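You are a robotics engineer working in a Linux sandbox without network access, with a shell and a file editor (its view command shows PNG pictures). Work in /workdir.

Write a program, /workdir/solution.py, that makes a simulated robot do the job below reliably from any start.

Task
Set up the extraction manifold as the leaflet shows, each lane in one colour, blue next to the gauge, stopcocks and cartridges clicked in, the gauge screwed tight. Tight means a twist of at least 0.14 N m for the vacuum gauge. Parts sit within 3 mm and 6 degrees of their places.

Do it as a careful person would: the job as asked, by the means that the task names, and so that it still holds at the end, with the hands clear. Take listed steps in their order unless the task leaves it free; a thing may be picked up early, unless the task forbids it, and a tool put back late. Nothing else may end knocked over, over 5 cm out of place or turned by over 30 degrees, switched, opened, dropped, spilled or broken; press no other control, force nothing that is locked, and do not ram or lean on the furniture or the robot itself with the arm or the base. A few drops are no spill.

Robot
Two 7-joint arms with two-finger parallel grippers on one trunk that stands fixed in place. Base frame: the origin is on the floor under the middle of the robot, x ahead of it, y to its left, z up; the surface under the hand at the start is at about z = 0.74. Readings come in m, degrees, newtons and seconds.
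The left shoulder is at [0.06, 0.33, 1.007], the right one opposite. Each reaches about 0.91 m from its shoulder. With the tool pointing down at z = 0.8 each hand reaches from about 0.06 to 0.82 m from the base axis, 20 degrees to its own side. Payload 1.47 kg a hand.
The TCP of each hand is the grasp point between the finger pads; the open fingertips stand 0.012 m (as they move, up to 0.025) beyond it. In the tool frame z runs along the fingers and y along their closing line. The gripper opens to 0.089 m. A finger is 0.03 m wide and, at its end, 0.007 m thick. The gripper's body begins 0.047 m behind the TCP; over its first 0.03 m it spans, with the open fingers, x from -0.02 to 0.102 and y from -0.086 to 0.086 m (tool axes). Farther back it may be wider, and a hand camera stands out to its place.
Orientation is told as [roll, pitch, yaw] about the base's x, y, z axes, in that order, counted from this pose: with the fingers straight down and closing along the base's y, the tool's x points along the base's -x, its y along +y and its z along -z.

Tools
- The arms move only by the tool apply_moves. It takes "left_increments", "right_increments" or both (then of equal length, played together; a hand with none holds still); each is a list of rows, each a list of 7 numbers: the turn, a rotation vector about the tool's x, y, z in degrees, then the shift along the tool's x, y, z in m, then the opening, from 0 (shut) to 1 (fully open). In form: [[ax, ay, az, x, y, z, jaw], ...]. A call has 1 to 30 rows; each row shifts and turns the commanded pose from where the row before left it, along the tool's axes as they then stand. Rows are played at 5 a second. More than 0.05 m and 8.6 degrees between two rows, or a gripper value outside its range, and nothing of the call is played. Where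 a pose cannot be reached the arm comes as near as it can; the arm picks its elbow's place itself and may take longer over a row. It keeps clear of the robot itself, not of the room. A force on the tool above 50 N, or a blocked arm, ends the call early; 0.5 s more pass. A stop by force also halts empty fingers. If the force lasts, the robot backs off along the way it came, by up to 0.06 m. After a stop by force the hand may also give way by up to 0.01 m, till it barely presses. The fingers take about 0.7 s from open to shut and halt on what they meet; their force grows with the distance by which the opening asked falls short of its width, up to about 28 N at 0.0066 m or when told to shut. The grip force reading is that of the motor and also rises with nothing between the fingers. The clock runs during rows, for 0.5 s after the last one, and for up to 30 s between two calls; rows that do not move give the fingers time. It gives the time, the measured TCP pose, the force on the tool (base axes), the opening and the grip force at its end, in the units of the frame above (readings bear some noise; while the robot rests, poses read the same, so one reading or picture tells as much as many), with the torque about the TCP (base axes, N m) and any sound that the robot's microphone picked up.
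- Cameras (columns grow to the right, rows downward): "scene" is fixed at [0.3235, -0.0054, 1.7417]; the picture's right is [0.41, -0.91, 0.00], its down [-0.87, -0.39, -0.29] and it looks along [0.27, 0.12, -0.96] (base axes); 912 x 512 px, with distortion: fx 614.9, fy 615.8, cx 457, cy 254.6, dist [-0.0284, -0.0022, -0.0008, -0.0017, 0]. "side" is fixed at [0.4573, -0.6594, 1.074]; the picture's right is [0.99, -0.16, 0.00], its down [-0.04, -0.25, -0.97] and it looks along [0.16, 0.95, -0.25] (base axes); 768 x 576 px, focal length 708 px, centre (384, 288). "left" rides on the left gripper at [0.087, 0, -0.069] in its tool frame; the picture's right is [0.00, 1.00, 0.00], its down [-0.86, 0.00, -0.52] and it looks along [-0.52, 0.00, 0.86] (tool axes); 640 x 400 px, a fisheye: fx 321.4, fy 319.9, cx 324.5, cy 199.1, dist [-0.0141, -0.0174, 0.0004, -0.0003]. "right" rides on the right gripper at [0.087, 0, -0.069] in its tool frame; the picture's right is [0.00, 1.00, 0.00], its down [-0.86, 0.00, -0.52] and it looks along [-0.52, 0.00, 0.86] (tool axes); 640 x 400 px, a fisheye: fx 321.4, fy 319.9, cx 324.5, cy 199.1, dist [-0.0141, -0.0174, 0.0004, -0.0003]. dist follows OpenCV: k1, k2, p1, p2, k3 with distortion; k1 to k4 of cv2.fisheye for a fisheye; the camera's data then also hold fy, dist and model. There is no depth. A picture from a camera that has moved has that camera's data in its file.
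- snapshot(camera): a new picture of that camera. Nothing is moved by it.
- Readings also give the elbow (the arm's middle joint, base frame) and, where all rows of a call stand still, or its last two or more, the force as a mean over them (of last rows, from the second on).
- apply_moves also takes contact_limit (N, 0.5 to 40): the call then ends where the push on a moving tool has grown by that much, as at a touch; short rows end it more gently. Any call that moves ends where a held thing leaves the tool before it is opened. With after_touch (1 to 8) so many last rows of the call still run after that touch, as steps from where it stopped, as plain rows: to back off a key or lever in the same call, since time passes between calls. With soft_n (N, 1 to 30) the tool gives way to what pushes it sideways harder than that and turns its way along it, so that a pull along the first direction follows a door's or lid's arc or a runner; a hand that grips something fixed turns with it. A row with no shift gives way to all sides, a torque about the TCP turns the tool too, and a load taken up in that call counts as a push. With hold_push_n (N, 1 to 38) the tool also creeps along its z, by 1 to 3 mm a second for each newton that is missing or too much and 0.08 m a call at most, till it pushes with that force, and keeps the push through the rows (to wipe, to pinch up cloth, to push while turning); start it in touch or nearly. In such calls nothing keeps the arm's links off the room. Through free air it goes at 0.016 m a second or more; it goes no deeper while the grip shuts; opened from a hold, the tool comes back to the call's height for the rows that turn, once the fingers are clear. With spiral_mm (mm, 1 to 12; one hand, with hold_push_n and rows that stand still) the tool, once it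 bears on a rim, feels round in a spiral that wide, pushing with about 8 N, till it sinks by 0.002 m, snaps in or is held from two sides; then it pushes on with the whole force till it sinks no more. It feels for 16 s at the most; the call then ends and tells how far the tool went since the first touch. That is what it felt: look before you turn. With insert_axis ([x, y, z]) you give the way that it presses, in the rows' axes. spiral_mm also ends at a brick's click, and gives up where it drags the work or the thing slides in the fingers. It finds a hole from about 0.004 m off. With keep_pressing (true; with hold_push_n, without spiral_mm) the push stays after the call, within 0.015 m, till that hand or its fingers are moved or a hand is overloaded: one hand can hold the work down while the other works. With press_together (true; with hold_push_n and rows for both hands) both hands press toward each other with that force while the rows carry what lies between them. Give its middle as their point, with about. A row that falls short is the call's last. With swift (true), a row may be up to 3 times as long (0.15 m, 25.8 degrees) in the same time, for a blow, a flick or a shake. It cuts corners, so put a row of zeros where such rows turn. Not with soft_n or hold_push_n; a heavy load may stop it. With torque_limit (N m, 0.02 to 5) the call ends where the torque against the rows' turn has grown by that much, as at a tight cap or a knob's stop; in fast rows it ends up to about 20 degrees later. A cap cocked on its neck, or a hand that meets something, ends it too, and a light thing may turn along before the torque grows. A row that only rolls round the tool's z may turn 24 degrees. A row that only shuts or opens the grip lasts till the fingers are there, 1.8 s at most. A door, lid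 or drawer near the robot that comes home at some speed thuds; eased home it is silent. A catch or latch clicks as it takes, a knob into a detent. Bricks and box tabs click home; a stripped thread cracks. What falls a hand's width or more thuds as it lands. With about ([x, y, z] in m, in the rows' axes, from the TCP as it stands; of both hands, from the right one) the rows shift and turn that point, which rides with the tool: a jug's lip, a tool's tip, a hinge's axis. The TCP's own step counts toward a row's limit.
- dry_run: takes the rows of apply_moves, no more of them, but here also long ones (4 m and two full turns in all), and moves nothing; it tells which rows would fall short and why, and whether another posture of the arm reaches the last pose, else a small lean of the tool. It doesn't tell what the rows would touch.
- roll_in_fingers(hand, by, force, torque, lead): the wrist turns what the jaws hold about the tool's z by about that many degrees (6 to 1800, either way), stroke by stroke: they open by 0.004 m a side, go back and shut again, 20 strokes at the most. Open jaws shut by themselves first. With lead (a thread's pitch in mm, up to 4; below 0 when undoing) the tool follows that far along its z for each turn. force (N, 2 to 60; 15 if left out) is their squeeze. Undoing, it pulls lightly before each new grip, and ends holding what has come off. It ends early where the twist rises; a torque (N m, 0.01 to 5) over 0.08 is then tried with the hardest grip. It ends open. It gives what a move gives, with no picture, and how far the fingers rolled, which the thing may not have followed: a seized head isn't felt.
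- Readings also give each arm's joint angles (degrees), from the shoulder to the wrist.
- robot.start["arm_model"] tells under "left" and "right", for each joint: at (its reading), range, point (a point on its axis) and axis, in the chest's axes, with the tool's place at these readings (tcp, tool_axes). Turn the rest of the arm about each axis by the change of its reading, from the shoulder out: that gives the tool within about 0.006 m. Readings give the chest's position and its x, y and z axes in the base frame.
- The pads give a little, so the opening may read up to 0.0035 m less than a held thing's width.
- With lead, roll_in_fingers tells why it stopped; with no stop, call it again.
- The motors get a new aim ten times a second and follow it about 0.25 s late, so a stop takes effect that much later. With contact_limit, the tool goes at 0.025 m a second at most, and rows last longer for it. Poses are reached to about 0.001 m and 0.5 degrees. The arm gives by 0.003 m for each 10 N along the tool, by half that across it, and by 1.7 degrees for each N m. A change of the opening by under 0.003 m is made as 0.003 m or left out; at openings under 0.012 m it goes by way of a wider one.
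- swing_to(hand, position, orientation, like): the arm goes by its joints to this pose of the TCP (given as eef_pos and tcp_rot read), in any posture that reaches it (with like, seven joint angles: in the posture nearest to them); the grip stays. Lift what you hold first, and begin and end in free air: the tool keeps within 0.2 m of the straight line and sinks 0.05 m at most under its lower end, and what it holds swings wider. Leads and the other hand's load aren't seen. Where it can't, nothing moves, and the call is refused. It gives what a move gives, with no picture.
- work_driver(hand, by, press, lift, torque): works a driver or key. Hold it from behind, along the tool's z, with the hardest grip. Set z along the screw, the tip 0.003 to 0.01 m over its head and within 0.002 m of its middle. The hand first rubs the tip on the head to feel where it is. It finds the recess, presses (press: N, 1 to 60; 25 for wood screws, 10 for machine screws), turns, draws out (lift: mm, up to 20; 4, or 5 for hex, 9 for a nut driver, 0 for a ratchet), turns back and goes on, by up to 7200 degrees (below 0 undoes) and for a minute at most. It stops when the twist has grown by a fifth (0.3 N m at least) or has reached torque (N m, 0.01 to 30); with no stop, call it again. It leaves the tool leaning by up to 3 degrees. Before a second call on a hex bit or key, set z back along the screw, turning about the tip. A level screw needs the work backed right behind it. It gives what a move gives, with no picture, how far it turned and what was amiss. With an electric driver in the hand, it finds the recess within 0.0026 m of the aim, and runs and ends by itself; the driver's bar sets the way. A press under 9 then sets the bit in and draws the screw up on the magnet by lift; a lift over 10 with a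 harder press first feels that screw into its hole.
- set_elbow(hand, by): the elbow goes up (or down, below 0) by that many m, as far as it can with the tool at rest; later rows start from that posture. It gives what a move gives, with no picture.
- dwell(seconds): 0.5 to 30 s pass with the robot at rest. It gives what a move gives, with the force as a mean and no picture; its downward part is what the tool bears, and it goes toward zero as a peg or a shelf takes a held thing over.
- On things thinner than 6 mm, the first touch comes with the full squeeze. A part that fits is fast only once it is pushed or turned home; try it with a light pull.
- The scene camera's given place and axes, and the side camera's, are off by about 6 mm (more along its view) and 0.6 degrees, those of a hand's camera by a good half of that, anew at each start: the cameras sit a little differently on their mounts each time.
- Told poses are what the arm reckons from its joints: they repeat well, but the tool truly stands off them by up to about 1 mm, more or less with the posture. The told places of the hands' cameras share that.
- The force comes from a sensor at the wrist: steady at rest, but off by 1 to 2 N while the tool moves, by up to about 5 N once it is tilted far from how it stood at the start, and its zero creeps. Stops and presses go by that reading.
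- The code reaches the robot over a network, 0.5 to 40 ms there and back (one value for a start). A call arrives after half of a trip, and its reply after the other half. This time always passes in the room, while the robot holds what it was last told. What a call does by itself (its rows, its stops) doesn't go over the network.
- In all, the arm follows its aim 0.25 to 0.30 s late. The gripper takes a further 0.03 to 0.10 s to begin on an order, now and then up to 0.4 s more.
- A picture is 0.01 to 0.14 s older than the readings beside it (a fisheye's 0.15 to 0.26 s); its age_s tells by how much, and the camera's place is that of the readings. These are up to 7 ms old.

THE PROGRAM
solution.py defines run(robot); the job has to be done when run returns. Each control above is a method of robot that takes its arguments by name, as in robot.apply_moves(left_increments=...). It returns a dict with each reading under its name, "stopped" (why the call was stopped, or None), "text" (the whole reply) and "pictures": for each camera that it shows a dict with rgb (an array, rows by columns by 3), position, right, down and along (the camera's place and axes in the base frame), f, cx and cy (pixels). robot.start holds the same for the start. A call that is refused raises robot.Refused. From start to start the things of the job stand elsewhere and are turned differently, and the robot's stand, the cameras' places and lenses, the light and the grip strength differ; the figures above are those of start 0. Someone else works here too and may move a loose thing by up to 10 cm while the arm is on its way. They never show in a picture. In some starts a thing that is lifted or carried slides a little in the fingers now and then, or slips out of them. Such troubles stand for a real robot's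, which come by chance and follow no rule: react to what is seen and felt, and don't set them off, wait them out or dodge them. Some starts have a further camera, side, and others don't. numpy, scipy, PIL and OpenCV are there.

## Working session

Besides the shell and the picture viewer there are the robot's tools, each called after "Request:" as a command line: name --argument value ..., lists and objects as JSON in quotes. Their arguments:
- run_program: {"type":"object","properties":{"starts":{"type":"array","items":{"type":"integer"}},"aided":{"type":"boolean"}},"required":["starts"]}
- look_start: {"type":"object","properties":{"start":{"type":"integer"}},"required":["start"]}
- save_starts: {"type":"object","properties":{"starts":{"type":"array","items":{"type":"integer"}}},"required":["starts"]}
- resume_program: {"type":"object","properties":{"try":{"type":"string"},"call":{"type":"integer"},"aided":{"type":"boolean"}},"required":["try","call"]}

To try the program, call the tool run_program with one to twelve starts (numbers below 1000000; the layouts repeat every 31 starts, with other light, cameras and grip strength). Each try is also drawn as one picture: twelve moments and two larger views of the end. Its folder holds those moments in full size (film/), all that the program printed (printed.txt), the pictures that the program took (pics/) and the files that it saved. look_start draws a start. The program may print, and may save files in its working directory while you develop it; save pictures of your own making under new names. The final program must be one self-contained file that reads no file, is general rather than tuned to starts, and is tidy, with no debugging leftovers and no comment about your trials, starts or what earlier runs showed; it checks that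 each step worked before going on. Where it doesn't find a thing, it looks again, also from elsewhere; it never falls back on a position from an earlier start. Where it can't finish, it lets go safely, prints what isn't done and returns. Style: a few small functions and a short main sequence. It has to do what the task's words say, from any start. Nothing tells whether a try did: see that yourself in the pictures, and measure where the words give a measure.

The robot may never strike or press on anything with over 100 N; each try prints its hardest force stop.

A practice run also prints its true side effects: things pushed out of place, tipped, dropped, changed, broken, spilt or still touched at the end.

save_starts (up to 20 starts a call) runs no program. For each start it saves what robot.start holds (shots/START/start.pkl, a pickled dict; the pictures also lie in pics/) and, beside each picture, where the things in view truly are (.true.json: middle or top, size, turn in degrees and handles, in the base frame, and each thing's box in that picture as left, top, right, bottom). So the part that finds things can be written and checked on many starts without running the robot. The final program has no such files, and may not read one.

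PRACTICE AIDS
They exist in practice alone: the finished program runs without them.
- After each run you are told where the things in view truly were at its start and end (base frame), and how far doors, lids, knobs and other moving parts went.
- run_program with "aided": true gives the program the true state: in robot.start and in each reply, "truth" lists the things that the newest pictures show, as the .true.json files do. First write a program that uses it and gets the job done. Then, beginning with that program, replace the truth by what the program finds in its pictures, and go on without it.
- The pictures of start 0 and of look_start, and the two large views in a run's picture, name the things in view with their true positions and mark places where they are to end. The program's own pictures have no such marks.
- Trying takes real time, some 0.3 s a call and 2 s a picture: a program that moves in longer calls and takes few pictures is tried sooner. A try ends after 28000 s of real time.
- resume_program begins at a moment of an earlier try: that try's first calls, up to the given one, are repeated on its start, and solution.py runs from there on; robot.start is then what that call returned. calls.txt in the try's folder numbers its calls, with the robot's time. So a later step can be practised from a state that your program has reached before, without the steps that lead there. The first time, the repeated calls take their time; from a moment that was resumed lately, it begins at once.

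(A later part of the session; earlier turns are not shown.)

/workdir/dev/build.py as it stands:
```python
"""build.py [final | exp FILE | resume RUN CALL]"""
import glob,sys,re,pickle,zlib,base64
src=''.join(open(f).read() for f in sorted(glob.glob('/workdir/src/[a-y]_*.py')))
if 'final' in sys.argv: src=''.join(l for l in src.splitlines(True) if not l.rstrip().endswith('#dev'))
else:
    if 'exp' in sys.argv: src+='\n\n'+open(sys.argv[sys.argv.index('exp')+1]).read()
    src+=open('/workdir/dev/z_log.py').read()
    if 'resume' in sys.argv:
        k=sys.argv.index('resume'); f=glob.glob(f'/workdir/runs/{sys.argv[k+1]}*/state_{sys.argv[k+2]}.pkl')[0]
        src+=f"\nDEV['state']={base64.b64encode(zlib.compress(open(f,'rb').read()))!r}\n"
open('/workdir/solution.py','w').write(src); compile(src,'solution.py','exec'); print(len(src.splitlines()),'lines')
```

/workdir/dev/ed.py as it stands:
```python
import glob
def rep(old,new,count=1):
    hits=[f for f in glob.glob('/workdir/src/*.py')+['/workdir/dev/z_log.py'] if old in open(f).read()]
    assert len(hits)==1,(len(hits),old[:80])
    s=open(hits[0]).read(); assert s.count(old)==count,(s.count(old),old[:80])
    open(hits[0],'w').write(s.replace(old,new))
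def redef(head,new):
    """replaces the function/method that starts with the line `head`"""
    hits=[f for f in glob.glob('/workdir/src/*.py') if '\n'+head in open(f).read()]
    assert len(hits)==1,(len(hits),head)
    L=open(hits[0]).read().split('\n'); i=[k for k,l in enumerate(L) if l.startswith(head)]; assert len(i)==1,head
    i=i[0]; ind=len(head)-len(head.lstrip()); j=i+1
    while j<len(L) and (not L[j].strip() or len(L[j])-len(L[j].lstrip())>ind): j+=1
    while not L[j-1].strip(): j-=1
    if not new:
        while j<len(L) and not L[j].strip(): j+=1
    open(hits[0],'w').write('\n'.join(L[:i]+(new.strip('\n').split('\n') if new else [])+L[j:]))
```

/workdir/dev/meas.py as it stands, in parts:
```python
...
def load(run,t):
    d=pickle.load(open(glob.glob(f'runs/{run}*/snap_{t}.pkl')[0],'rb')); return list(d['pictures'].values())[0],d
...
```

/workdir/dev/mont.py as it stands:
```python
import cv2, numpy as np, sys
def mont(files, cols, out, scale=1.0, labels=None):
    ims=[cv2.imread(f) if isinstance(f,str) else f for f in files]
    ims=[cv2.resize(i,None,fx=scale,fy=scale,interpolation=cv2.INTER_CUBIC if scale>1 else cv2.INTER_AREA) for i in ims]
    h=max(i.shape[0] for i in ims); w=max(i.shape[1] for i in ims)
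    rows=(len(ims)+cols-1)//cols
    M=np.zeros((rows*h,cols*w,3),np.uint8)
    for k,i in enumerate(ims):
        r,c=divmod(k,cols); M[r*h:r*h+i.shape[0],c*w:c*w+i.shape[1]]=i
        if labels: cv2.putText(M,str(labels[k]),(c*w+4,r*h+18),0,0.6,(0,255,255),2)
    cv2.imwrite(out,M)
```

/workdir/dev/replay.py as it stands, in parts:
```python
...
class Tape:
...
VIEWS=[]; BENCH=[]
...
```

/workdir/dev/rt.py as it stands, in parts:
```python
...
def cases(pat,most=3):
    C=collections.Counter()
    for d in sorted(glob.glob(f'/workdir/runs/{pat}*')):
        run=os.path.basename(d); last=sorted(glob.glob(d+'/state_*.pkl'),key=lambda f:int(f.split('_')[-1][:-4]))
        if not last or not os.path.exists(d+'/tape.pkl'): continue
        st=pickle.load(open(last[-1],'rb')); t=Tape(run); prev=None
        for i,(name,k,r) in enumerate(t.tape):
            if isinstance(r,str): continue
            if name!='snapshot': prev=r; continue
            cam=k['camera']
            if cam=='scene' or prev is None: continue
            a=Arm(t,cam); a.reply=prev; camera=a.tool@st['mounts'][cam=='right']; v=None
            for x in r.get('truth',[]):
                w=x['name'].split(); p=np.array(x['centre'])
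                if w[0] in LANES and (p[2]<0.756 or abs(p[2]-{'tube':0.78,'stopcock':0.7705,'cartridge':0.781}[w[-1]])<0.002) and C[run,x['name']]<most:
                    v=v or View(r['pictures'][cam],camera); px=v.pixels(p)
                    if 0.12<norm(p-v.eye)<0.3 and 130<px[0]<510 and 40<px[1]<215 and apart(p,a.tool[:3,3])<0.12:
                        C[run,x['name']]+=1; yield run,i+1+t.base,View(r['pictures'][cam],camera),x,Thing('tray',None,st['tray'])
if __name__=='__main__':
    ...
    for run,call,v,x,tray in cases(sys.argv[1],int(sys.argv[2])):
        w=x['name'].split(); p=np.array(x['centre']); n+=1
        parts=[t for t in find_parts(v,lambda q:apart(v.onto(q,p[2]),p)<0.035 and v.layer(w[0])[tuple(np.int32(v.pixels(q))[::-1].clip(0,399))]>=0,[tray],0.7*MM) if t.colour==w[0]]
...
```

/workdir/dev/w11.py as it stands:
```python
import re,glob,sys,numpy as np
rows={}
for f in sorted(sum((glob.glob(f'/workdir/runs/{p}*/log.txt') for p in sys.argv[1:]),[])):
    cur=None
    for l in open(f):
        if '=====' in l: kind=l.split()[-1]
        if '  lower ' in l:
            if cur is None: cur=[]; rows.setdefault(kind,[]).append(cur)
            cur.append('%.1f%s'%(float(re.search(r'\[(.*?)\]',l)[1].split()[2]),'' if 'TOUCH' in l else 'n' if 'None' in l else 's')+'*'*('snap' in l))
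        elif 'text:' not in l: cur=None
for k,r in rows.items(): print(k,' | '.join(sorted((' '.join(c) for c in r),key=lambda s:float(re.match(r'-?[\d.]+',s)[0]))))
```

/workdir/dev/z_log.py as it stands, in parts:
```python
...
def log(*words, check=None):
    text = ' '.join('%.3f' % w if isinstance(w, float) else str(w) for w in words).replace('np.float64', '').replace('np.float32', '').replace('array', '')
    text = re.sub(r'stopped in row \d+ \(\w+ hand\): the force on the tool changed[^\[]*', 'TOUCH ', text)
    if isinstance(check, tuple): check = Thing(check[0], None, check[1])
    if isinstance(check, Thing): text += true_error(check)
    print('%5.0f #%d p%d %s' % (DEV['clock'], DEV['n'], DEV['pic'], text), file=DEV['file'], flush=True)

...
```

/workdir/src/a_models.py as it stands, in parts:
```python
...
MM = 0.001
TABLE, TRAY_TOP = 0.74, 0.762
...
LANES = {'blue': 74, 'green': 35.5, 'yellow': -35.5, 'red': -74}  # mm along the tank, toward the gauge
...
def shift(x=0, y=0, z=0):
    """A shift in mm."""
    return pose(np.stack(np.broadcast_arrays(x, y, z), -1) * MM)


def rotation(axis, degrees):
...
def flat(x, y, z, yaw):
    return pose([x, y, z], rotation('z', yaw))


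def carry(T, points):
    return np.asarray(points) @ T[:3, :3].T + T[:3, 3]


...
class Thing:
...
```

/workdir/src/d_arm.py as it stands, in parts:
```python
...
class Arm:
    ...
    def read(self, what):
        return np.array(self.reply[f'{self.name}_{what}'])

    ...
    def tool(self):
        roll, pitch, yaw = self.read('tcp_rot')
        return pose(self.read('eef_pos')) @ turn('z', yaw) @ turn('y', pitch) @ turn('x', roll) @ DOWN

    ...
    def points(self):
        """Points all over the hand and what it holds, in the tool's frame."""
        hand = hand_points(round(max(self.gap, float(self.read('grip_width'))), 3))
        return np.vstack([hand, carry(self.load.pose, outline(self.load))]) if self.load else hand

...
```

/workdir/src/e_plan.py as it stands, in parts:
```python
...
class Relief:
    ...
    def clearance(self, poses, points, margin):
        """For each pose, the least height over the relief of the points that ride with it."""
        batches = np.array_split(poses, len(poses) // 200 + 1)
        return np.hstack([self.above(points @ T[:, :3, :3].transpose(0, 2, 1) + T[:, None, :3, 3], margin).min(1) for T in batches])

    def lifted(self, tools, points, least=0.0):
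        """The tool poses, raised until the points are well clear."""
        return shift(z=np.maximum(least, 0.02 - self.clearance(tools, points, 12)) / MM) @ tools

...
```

```bash
cd /workdir/dev && sed -i "s/if w\[0\] in LANES and (p\[2\]<0.756 or/if w[0] in LANES and (p[2]<0.756 or p[2]==0.775 or/" rt.py && (python3 rt.py 021 4 > /tmp/a.txt & python3 rt.py 022 4 > /tmp/b.txt; wait; cut -c1-200 /tmp/a.txt /tmp/b.txt); python3 w11.py 022
```

```text
021_start35 66 red stopcock [0.645, -0.169, 0.746] 90 BAD [('tube', np.True_, 0.51, array([  8., -18.,   2.]))]
021_start35 75 red stopcock [0.645, -0.169, 0.746] 90 BAD []
021_start44 66 green stopcock [0.684, -0.005, 0.77] 0 BAD [('stopcock', np.True_, 0.56, array([ 26.,  -2., -24.]))]
021_start44 69 green stopcock [0.684, -0.005, 0.77] 0 BAD [('tube', np.True_, 0.53, array([ 16.,  26., -22.]))]
021_start44 72 green stopcock [0.684, -0.005, 0.77] 0 BAD [('stopcock', np.True_, 0.66, array([ 23.,   6., -24.]))]
021_start44 114 green stopcock [0.684, -0.005, 0.77] 0 BAD [('stopcock', np.True_, 0.64, array([ 25.,   2., -24.]))]
021_start47 66 red stopcock [0.663, -0.096, 0.77] 0 BAD [('tube', np.True_, 0.43, array([ 31.,   4., -22.]))]
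021_start47 66 green stopcock [0.709, -0.1, 0.77] 0 BAD [('tube', np.True_, 0.55, array([ 14., -25., -22.]))]
021_start47 69 red stopcock [0.663, -0.096, 0.77] 0 BAD [('stopcock', np.True_, 0.6, array([ 16.,  -2., -24.]))]
021_start47 69 blue stopcock [0.617, -0.093, 0.77] 0 BAD [('tube', np.True_, 0.57, array([ 11., -26., -22.]))]
021_start47 72 green collection tube [0.753, -0.183, 0.78] 0 BAD [('cartridge', np.False_, 0.41, array([ 1., -2.,  1.]))]
021_start47 72 red stopcock [0.663, -0.096, 0.77] 0 BAD [('tube', np.True_, 0.48, array([ 22., -19., -22.]))]
021_start47 72 green stopcock [0.709, -0.1, 0.77] 0 BAD [('tube', np.True_, 0.54, array([ 35.,   2., -22.]))]
021_start47 72 blue stopcock [0.617, -0.093, 0.77] 0 BAD [('tube', np.True_, 0.5, array([ 19., -16., -22.]))]
021_start47 72 blue cartridge [0.756, -0.143, 0.781] 0 BAD [('cartridge', np.False_, 0.76, array([ 5., -4., -6.]))]
021_start47 93 green stopcock [0.709, -0.1, 0.77] 0 BAD [('stopcock', np.True_, 0.81, array([  4.,  28., -24.]))]
021_start47 138 green stopcock [0.709, -0.1, 0.77] 0 BAD [('stopcock', np.True_, 0.74, array([ -9.,  19., -24.]))]
021_start47 184 blue stopcock [0.617, -0.093, 0.77] 0 BAD [('tube', np.True_, 0.51, array([ 24.,   8., -22.]))]
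021_start52 164 blue stopcock [0.605, -0.022, 0.745] 90 BAD []
155 19 0.7 s each
022_start34 99 red stopcock [0.655, -0.09, 0.77] 0 BAD [('tube', np.True_, 0.52, array([ 14., -28., -22.]))]
022_start34 102 green collection tube [0.754, -0.165, 0.78] 0 BAD []
022_start34 102 red stopcock [0.655, -0.09, 0.77] 0 BAD [('tube', np.True_, 0.51, array([ 34.,   5., -22.]))]
022_start34 105 green collection tube [0.754, -0.165, 0.78] 0 BAD []
022_start34 108 green collection tube [0.754, -0.165, 0.78] 0 BAD []
022_start34 108 red stopcock [0.655, -0.09, 0.77] 0 BAD [('tube', np.True_, 0.44, array([ 24.,  12., -22.]))]
022_start34 129 green collection tube [0.754, -0.165, 0.78] 0 BAD []
022_start34 152 red stopcock [0.655, -0.09, 0.77] 0 BAD [('tube', np.True_, 0.55, array([ 16., -23., -22.]))]
022_start38 74 yellow collection tube [0.596, -0.185, 0.78] 0 more [('cartridge', np.True_, 0.58, array([ 14., -62., -31.])), ('tube', np.False_, 0.56, array([-1., -1.,  0.]))]
rack 0.7 | 0.7 | 0.9 | 1.0 | 87.9 84.7 84.7
tube -0.5 | -0.3 | -0.1 | -0.1 | 0.0 | 0.0 | 0.0 | 0.1 | 0.1 | 0.1 | 0.1 | 0.2 | 0.3 | 32.0 -0.1 | 32.4 0.2 | 34.3 0.2
lid 0.4 | 0.9 | 1.4 | 11.5 2.0
gauge 0.8 | 1.4 | 8.0 1.2 | 8.1 1.0
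stopcock 0.0 | 0.4 | 1.1 | 1.5 | 3.4 -0.2 | 4.5 0.1 | 4.6 4.6 0.3n | 4.7 0.7 | 4.9 4.6 -0.3s | 5.0 1.1 | 5.1 1.3 | 5.3 4.7 -0.5n | 5.5 5.4 -1.0n | 5.5 5.0 -0.1n | 6.2 5.3 0.6n | 6.6 2.5
cartridge 4.9 2.0 | 4.9 2.0 | 4.9 2.4 | 4.9 2.0 | 5.0 2.2 | 5.0 2.4 | 5.2 2.4 | 5.4 2.5 | 5.7 3.3 | 5.7 3.2 | 6.1 2.1 | 6.1 3.5 | 6.2 2.8 | 6.5 3.4 | 7.3 4.7bash:  6447 Killed                     python3 rt.py 022 4 > /tmp/b.txt
```

```bash
cd /workdir/dev && python3 - <<'E'
s=open('rt.py').read()
s=s.replace("st=pickle.load(open(last[-1],'rb')); t=Tape(run)","st=pickle.load(open(last[-1],'rb')); trays=[(int(f.split('_')[-1][:-4]),pickle.load(open(f,'rb'))['tray']) for f in last]; t=Tape(run)")
s=s.replace("Thing('tray',None,st['tray'])","Thing('tray',None,([T for n,T in trays if n<=i+1+t.base] or [trays[0][1]])[-1])")
s=s.replace("        n+=1","        n+=1").replace("w=x['name'].split(); p=np.array(x['centre']); n+=1","w=x['name'].split(); p=np.array(x['centre']); n+=1; VIEWS.clear()")
open('rt.py','w').write(s)
E
cat > w12.py <<'E'
from replay import *
import re
for d in sorted(sum((glob.glob(f'/workdir/runs/{p}*') for p in sys.argv[2:]),[])):
    s,tape=pickle.load(open(d+'/tape.pkl','rb')); cur=None; L=open(d+'/log.txt').read().split('\n'); out=[]
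    for j,l in enumerate(L):
        if '=====' in l: nm=l.split('the ')[-1]
        if '  lower ' in l and '  lower ' not in L[j-1] and 'text' not in L[j-1] and sys.argv[1] in nm:
            n=int(re.search(r'#(\d+)',l)[1]); r=tape[n-2][2]; tr={x['name']:x for x in r['truth']}
            hand='left' if 'left_increments' in tape[n-2][1] else 'right'; a=Arm(Tape.__new__(Tape).__class__ and type('R',(),{'start':r}),hand)
            if nm not in tr or 'manifold lid' not in tr: continue
            p,lid=tr[nm],tr['manifold lid']; B=flat(*lid['centre'][:2],TABLE,lid['yaw']); c=np.array(p['centre'])
            if 'stopcock' in nm: c=c-rotation('z',p['yaw']-90)[:,0]*0.00335
            miss=carry(inv(B),c)[:2]/MM-[LANES[nm.split()[0]],0]
            k=1+('  lower ' in L[j+1])+('text' in L[j+2])
            print(d[-2:],nm[0],'z%.1f'%a.tool[2,2],'x',(B[:3,:3].T@a.tool[:3,0])[:2].round(1),'w',r[hand+'_grip_width'],'miss',miss.round(1),'tilt',p['tilt'],'JAM'*(k>2),re.search(r'\[err.*?\]',l)[0])
    del tape
E
python3 w12.py stopcock 022 | sed -E 's/ +/ /g'; python3 rt.py 022_start41 6 | cut -c1-200; python3 rt.py 021 3 | cut -c1-200
```

```text
34 g z-0.0 x [-0. -0.] w 0.0203 miss [ 0.5 -0. ] tilt 1 [err [-0.3 -0.3 -0.9]
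34 y z-0.0 x [ 0. -0.] w 0.02 miss [ 0.8 -0.7] tilt 1 [err [ 0.7 0.8 -0.6]
34 b z0.0 x [0. 0.] w 0.02 miss [-0.8 1.2] tilt 0 [err [-0.5 -0.3 -0.2]
34 r z-1.0 x [-0.2 -1. ] w 0.0127 miss [-0.5 -0.8] tilt 1 JAM [err [ 0.2 0. -0.7]
38 g z0.0 x [-0. 0.] w 0.0203 miss [0.1 0.8] tilt 0 [err [ 0.8 -0.3 0.5]
38 y z-0.0 x [-0. -0.] w 0.0203 miss [-1. 0.6] tilt 1 [err [0.1 0.2 2.6]
38 b z-0.0 x [0. 0.] w 0.0203 miss [-0. 1.8] tilt 1 JAM [err [-0.6 0.4 -1.1]
38 r z0.0 x [0. 0.] w 0.02 miss [-0.5 0.9] tilt 1 [err [-0.2 -0.6 -0.5]
40 g z-1.0 x [0. 1.] w 0.0128 miss [0.1 1. ] tilt 1 JAM [err [-0.3 -1.1 -0.5]
40 y z-0.0 x [ 0. -0.] w 0.0203 miss [-0.7 -1. ] tilt 1 [err [0.1 0.3 0.1]
40 b z-1.0 x [-0.3 1. ] w 0.0128 miss [0.7 0.1] tilt 0 JAM [err [ 0.7 -1.1 -0.4]
40 r z-0.0 x [ 0. -0.] w 0.0193 miss [-0.6 -0.9] tilt 1 JAM [err [ 4.1 -1.1 0.5]
41 g z0.0 x [0. 0.] w 0.02 miss [ 0.3 -0.5] tilt 1 [err [ 0.4 0.1 -0.6]
41 y z-0.0 x [-0. -0.] w 0.0204 miss [0.7 1. ] tilt 1 [err [-0.3 0.2 -0.1]
41 b z-0.0 x [ 0. -0.] w 0.02 miss [0.3 0. ] tilt 1 [err [0.5 0.7 0.1]
41 r z-1.0 x [-0.3 -1. ] w 0.0127 miss [-0.1 -2.7] tilt 0 JAM [err [ 1.3 -0.1 0.2]
022_start41 224 blue cartridge [0.779, -0.279, 0.748] 88 BAD [('stopcock', np.True_, 0.6, array([16., -3., -2.]))]
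44 1 0.4 s each
021_start35 66 red stopcock [0.645, -0.169, 0.746] 90 BAD [('tube', np.True_, 0.51, array([  8., -18.,   2.]))]
021_start35 75 red stopcock [0.645, -0.169, 0.746] 90 BAD []
021_start47 93 green stopcock [0.709, -0.1, 0.77] 0 BAD [('stopcock', np.True_, 0.81, array([  4.,  28., -24.]))]
021_start52 164 blue stopcock [0.605, -0.022, 0.745] 90 BAD []
124 4 0.4 s each
```

```bash
cd /workdir/dev && python3 - <<'E'
from ed import *
rep('''        """The tool poses, raised until the points are well clear."""
        return shift(z=np.maximum(least, 0.02 - self.clearance(tools, points, 12)) / MM) @ tools''','''        """The tool poses, raised until the points are well clear, also of any small part that was overlooked."""
        lowest = (tools[:, 2, :3] @ points.T).min(1) + tools[:, 2, 3]
        return shift(z=np.maximum(0.02 - self.clearance(tools, points, 12), TABLE + 0.08 - lowest).clip(least) / MM) @ tools''')
E
cd .. && python3 dev/build.py
```

```text
1592 lines
```

Request:
run_program --starts '[57,58,59,72]' --aided true

```text
start 57: the program ran to its end; ended at 953 s after 521 calls; force stops 0; side effects: none; picture: runs/023_start57/film.png
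truly, at the start (base frame, m): manifold tank middle [0.67, 0.243, 0.795], turned -78.0 degrees; tube rack middle [0.321, -0.09, 0.778], turned -67.0 degrees; manifold lid middle [0.506, 0.18, 0.768], turned 70.0 degrees; red collection tube middle [0.688, -0.235, 0.78], turned 90.0 degrees; yellow collection tube middle [0.596, -0.235, 0.78], turned 90.0 degrees; green collection tube middle [0.734, -0.235, 0.78], turned 90.0 degrees; blue collection tube middle [0.642, -0.235, 0.78], turned 90.0 degrees; red stopcock middle [0.638, -0.155, 0.77], turned -90.0 degrees; red cartridge middle [0.652, -0.302, 0.748], turned 69.0 degrees; yellow stopcock middle [0.78, -0.174, 0.745], turned -45.0 degrees; yellow cartridge middle [0.696, -0.292, 0.748], turned 29.0 degrees; green stopcock middle [0.676, -0.119, 0.745], turned 86.0 degrees; green cartridge middle [0.578, -0.344, 0.748], turned 30.0 degrees; blue stopcock middle [0.592, -0.155, 0.77], turned -90.0 degrees; blue cartridge middle [0.804, -0.267, 0.748], turned 47.0 degrees; vacuum gauge middle [0.546, -0.195, 0.78], turned -90.0 degrees
truly, at the end (base frame, m): manifold tank middle [0.383, -0.024, 0.795], turned -78.0 degrees; tube rack middle [0.379, -0.002, 0.788], turned -78.0 degrees; manifold lid middle [0.378, 0.0, 0.848], turned -78.0 degrees; red collection tube middle [0.364, 0.07, 0.788], turned 73.0 degrees; yellow collection tube middle [0.372, 0.032, 0.788], turned 42.0 degrees; green collection tube middle [0.386, -0.036, 0.788], turned 87.0 degrees; blue collection tube middle [0.393, -0.073, 0.788], turned 41.0 degrees; red stopcock middle [0.36, 0.07, 0.867], turned -78.0 degrees; red cartridge middle [0.363, 0.071, 0.91], turned -162.0 degrees; yellow stopcock middle [0.367, 0.033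, 0.867], turned -80.0 degrees; yellow cartridge middle [0.371, 0.034, 0.91], turned 172.0 degrees; green stopcock middle [0.382, -0.035, 0.867], turned -79.0 degrees; green cartridge middle [0.386, -0.035, 0.91], turned 160.0 degrees; blue stopcock middle [0.39, -0.073, 0.867], turned -78.0 degrees; blue cartridge middle [0.393, -0.072, 0.91], turned -40.0 degrees; vacuum gauge middle [0.406, -0.134, 0.858], turned -100.0 degrees
The manifold is set up.

start 58: the program ran to its end; ended at 986 s after 548 calls; force stops 0; side effects: none; picture: runs/023_start58/film.png
truly, at the start (base frame, m): manifold tank middle [0.72, 0.185, 0.795], turned -92.0 degrees; tube rack middle [0.453, 0.083, 0.778], turned 23.0 degrees; manifold lid middle [0.581, 0.356, 0.768], turned 75.0 degrees; red collection tube middle [0.735, -0.127, 0.78], turned 96.0 degrees; yellow collection tube middle [0.643, -0.137, 0.78], turned 96.0 degrees; green collection tube middle [0.78, -0.122, 0.78], turned 96.0 degrees; blue collection tube middle [0.689, -0.132, 0.78], turned 96.0 degrees; red stopcock middle [0.676, -0.053, 0.77], turned -84.0 degrees; red cartridge middle [0.684, -0.093, 0.781], turned 96.0 degrees; yellow stopcock middle [0.826, 0.078, 0.745], turned -90.0 degrees; yellow cartridge middle [0.73, -0.088, 0.781], turned 96.0 degrees; green stopcock middle [0.722, -0.048, 0.77], turned -84.0 degrees; green cartridge middle [0.639, -0.098, 0.781], turned 96.0 degrees; blue stopcock middle [0.64, 0.079, 0.745], turned 2.0 degrees; blue cartridge middle [0.776, -0.083, 0.781], turned 96.0 degrees; vacuum gauge middle [0.589, -0.103, 0.78], turned -84.0 degrees
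truly, at the end (base frame, m): manifold tank middle [0.405, -0.01, 0.795], turned -92.0 degrees; tube rack middle [0.405, 0.014, 0.788], turned -92.0 degrees; manifold lid middle [0.407, 0.012, 0.848], turned -92.0 degrees; red collection tube middle [0.407, 0.088, 0.788], turned 34.0 degrees; yellow collection tube middle [0.406, 0.049, 0.788], turned 80.0 degrees; green collection tube middle [0.404, -0.021, 0.788], turned 155.0 degrees; blue collection tube middle [0.403, -0.058, 0.788], turned 95.0 degrees; red stopcock middle [0.405, 0.085, 0.867], turned -88.0 degrees; red cartridge middle [0.41, 0.085, 0.91], turned 95.0 degrees; yellow stopcock middle [0.404, 0.047, 0.867], turned -90.0 degrees; yellow cartridge middle [0.408, 0.047, 0.91], turned 76.0 degrees; green stopcock middle [0.402, -0.023, 0.867], turned -94.0 degrees; green cartridge middle [0.406, -0.023, 0.91], turned 107.0 degrees; blue stopcock middle [0.401, -0.061, 0.867], turned -91.0 degrees; blue cartridge middle [0.404, -0.061, 0.91], turned -15.0 degrees; vacuum gauge middle [0.402, -0.123, 0.858], turned -107.0 degrees
Trouble: the right arm finds no free way.
Trouble: the blue cartridge does not hold fast.
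The manifold is set up.

start 59: the program ran to its end; ended at 889 s after 500 calls; force stops 0; side effects: none; picture: runs/023_start59/film.png
truly, at the start (base frame, m): manifold tank middle [0.478, -0.064, 0.795], turned -1.0 degrees; tube rack middle [0.607, 0.054, 0.778], turned 3.0 degrees; manifold lid middle [0.559, 0.273, 0.768], turned -38.0 degrees; red collection tube middle [0.688, -0.235, 0.78], turned 90.0 degrees; yellow collection tube middle [0.596, -0.235, 0.78], turned 90.0 degrees; green collection tube middle [0.734, -0.235, 0.78], turned 90.0 degrees; blue collection tube middle [0.642, -0.235, 0.78], turned 90.0 degrees; red stopcock middle [0.638, -0.155, 0.77], turned -90.0 degrees; red cartridge middle [0.657, -0.308, 0.748], turned -168.0 degrees; yellow stopcock middle [0.71, -0.114, 0.745], turned 88.0 degrees; yellow cartridge middle [0.688, -0.195, 0.781], turned 90.0 degrees; green stopcock middle [0.684, -0.155, 0.77], turned -90.0 degrees; green cartridge middle [0.535, -0.295, 0.748], turned 154.0 degrees; blue stopcock middle [0.592, -0.155, 0.77], turned -90.0 degrees; blue cartridge middle [0.887, -0.256, 0.748], turned -156.0 degrees; vacuum gauge middle [0.546, -0.195, 0.78], turned -90.0 degrees
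truly, at the end (base frame, m): manifold tank middle [0.487, -0.035, 0.795], turned -1.0 degrees; tube rack middle [0.463, -0.033, 0.788], turned -1.0 degrees; manifold lid middle [0.463, -0.035, 0.848], turned -1.0 degrees; red collection tube middle [0.39, -0.032, 0.788], turned -109.0 degrees; yellow collection tube middle [0.428, -0.033, 0.788], turned -150.0 degrees; green collection tube middle [0.499, -0.034, 0.788], turned -152.0 degrees; blue collection tube middle [0.536, -0.034, 0.788], turned -164.0 degrees; red stopcock middle [0.39, -0.037, 0.867], turned -1.0 degrees; red cartridge middle [0.39, -0.033, 0.91], turned 151.0 degrees; yellow stopcock middle [0.428, -0.038, 0.867], turned -3.0 degrees; yellow cartridge middle [0.428, -0.034, 0.91], turned 155.0 degrees; green stopcock middle [0.498, -0.039, 0.867], turned -2.0 degrees; green cartridge middle [0.498, -0.035, 0.91], turned 125.0 degrees; blue stopcock middle [0.536, -0.039, 0.867], turned -3.0 degrees; blue cartridge middle [0.536, -0.036, 0.91], turned 91.0 degrees; vacuum gauge middle [0.6, -0.037, 0.858], turned 6.0 degrees
The manifold is set up.

start 72: the program ran to its end; ended at 1105 s after 653 calls; force stops 0; side effects: none; picture: runs/023_start72/film.png
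truly, at the start (base frame, m): manifold tank middle [0.713, 0.027, 0.795], turned -90.0 degrees; tube rack middle [0.496, 0.001, 0.778], turned -113.0 degrees; manifold lid middle [0.669, 0.307, 0.768], turned 65.0 degrees; red collection tube middle [0.738, -0.235, 0.78], turned 90.0 degrees; yellow collection tube middle [0.646, -0.235, 0.78], turned 90.0 degrees; green collection tube middle [0.784, -0.235, 0.78], turned 90.0 degrees; blue collection tube middle [0.692, -0.235, 0.78], turned 90.0 degrees; red stopcock middle [0.688, -0.155, 0.77], turned -90.0 degrees; red cartridge middle [0.598, -0.318, 0.775], turned -40.0 degrees; yellow stopcock middle [0.825, -0.128, 0.745], turned 10.0 degrees; yellow cartridge middle [0.636, -0.309, 0.748], turned 90.0 degrees; green stopcock middle [0.72, -0.121, 0.745], turned 97.0 degrees; green cartridge middle [0.646, -0.195, 0.781], turned 90.0 degrees; blue stopcock middle [0.631, -0.101, 0.745], turned 124.0 degrees; blue cartridge middle [0.779, -0.279, 0.748], turned -172.0 degrees; vacuum gauge middle [0.596, -0.195, 0.78], turned -90.0 degrees
truly, at the end (base frame, m): manifold tank middle [0.412, -0.003, 0.795], turned -90.0 degrees; tube rack middle [0.411, 0.021, 0.788], turned -90.0 degrees; manifold lid middle [0.413, 0.02, 0.848], turned -90.0 degrees; red collection tube middle [0.411, 0.094, 0.788], turned 90.0 degrees; yellow collection tube middle [0.41, 0.056, 0.788], turned 85.0 degrees; green collection tube middle [0.41, -0.015, 0.788], turned 161.0 degrees; blue collection tube middle [0.41, -0.052, 0.788], turned 18.0 degrees; red stopcock middle [0.408, 0.092, 0.867], turned -88.0 degrees; red cartridge middle [0.598, -0.318, 0.775], turned -40.0 degrees; yellow stopcock middle [0.409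, 0.054, 0.867], turned -86.0 degrees; yellow cartridge middle [0.636, -0.309, 0.748], turned 90.0 degrees; green stopcock middle [0.409, -0.015, 0.867], turned -89.0 degrees; green cartridge middle [0.385, 0.025, 0.858], turned 23.0 degrees; blue stopcock middle [0.409, -0.054, 0.867], turned -87.0 degrees; blue cartridge middle [0.413, -0.053, 0.91], turned -21.0 degrees; vacuum gauge middle [0.413, -0.116, 0.858], turned 39.0 degrees
Trouble: the green cartridge does not hold fast.
Trouble: the green cartridge is not to be found.
Trouble: the green cartridge is not to be found.
Trouble: the green cartridge is not to be found.
Trouble: the green cartridge is not to be found.
Trouble: the green cartridge is not to be found.
Stopped: gave up on the green cartridge. Not fitted: the green cartridge, the yellow cartridge, the red cartridge
```

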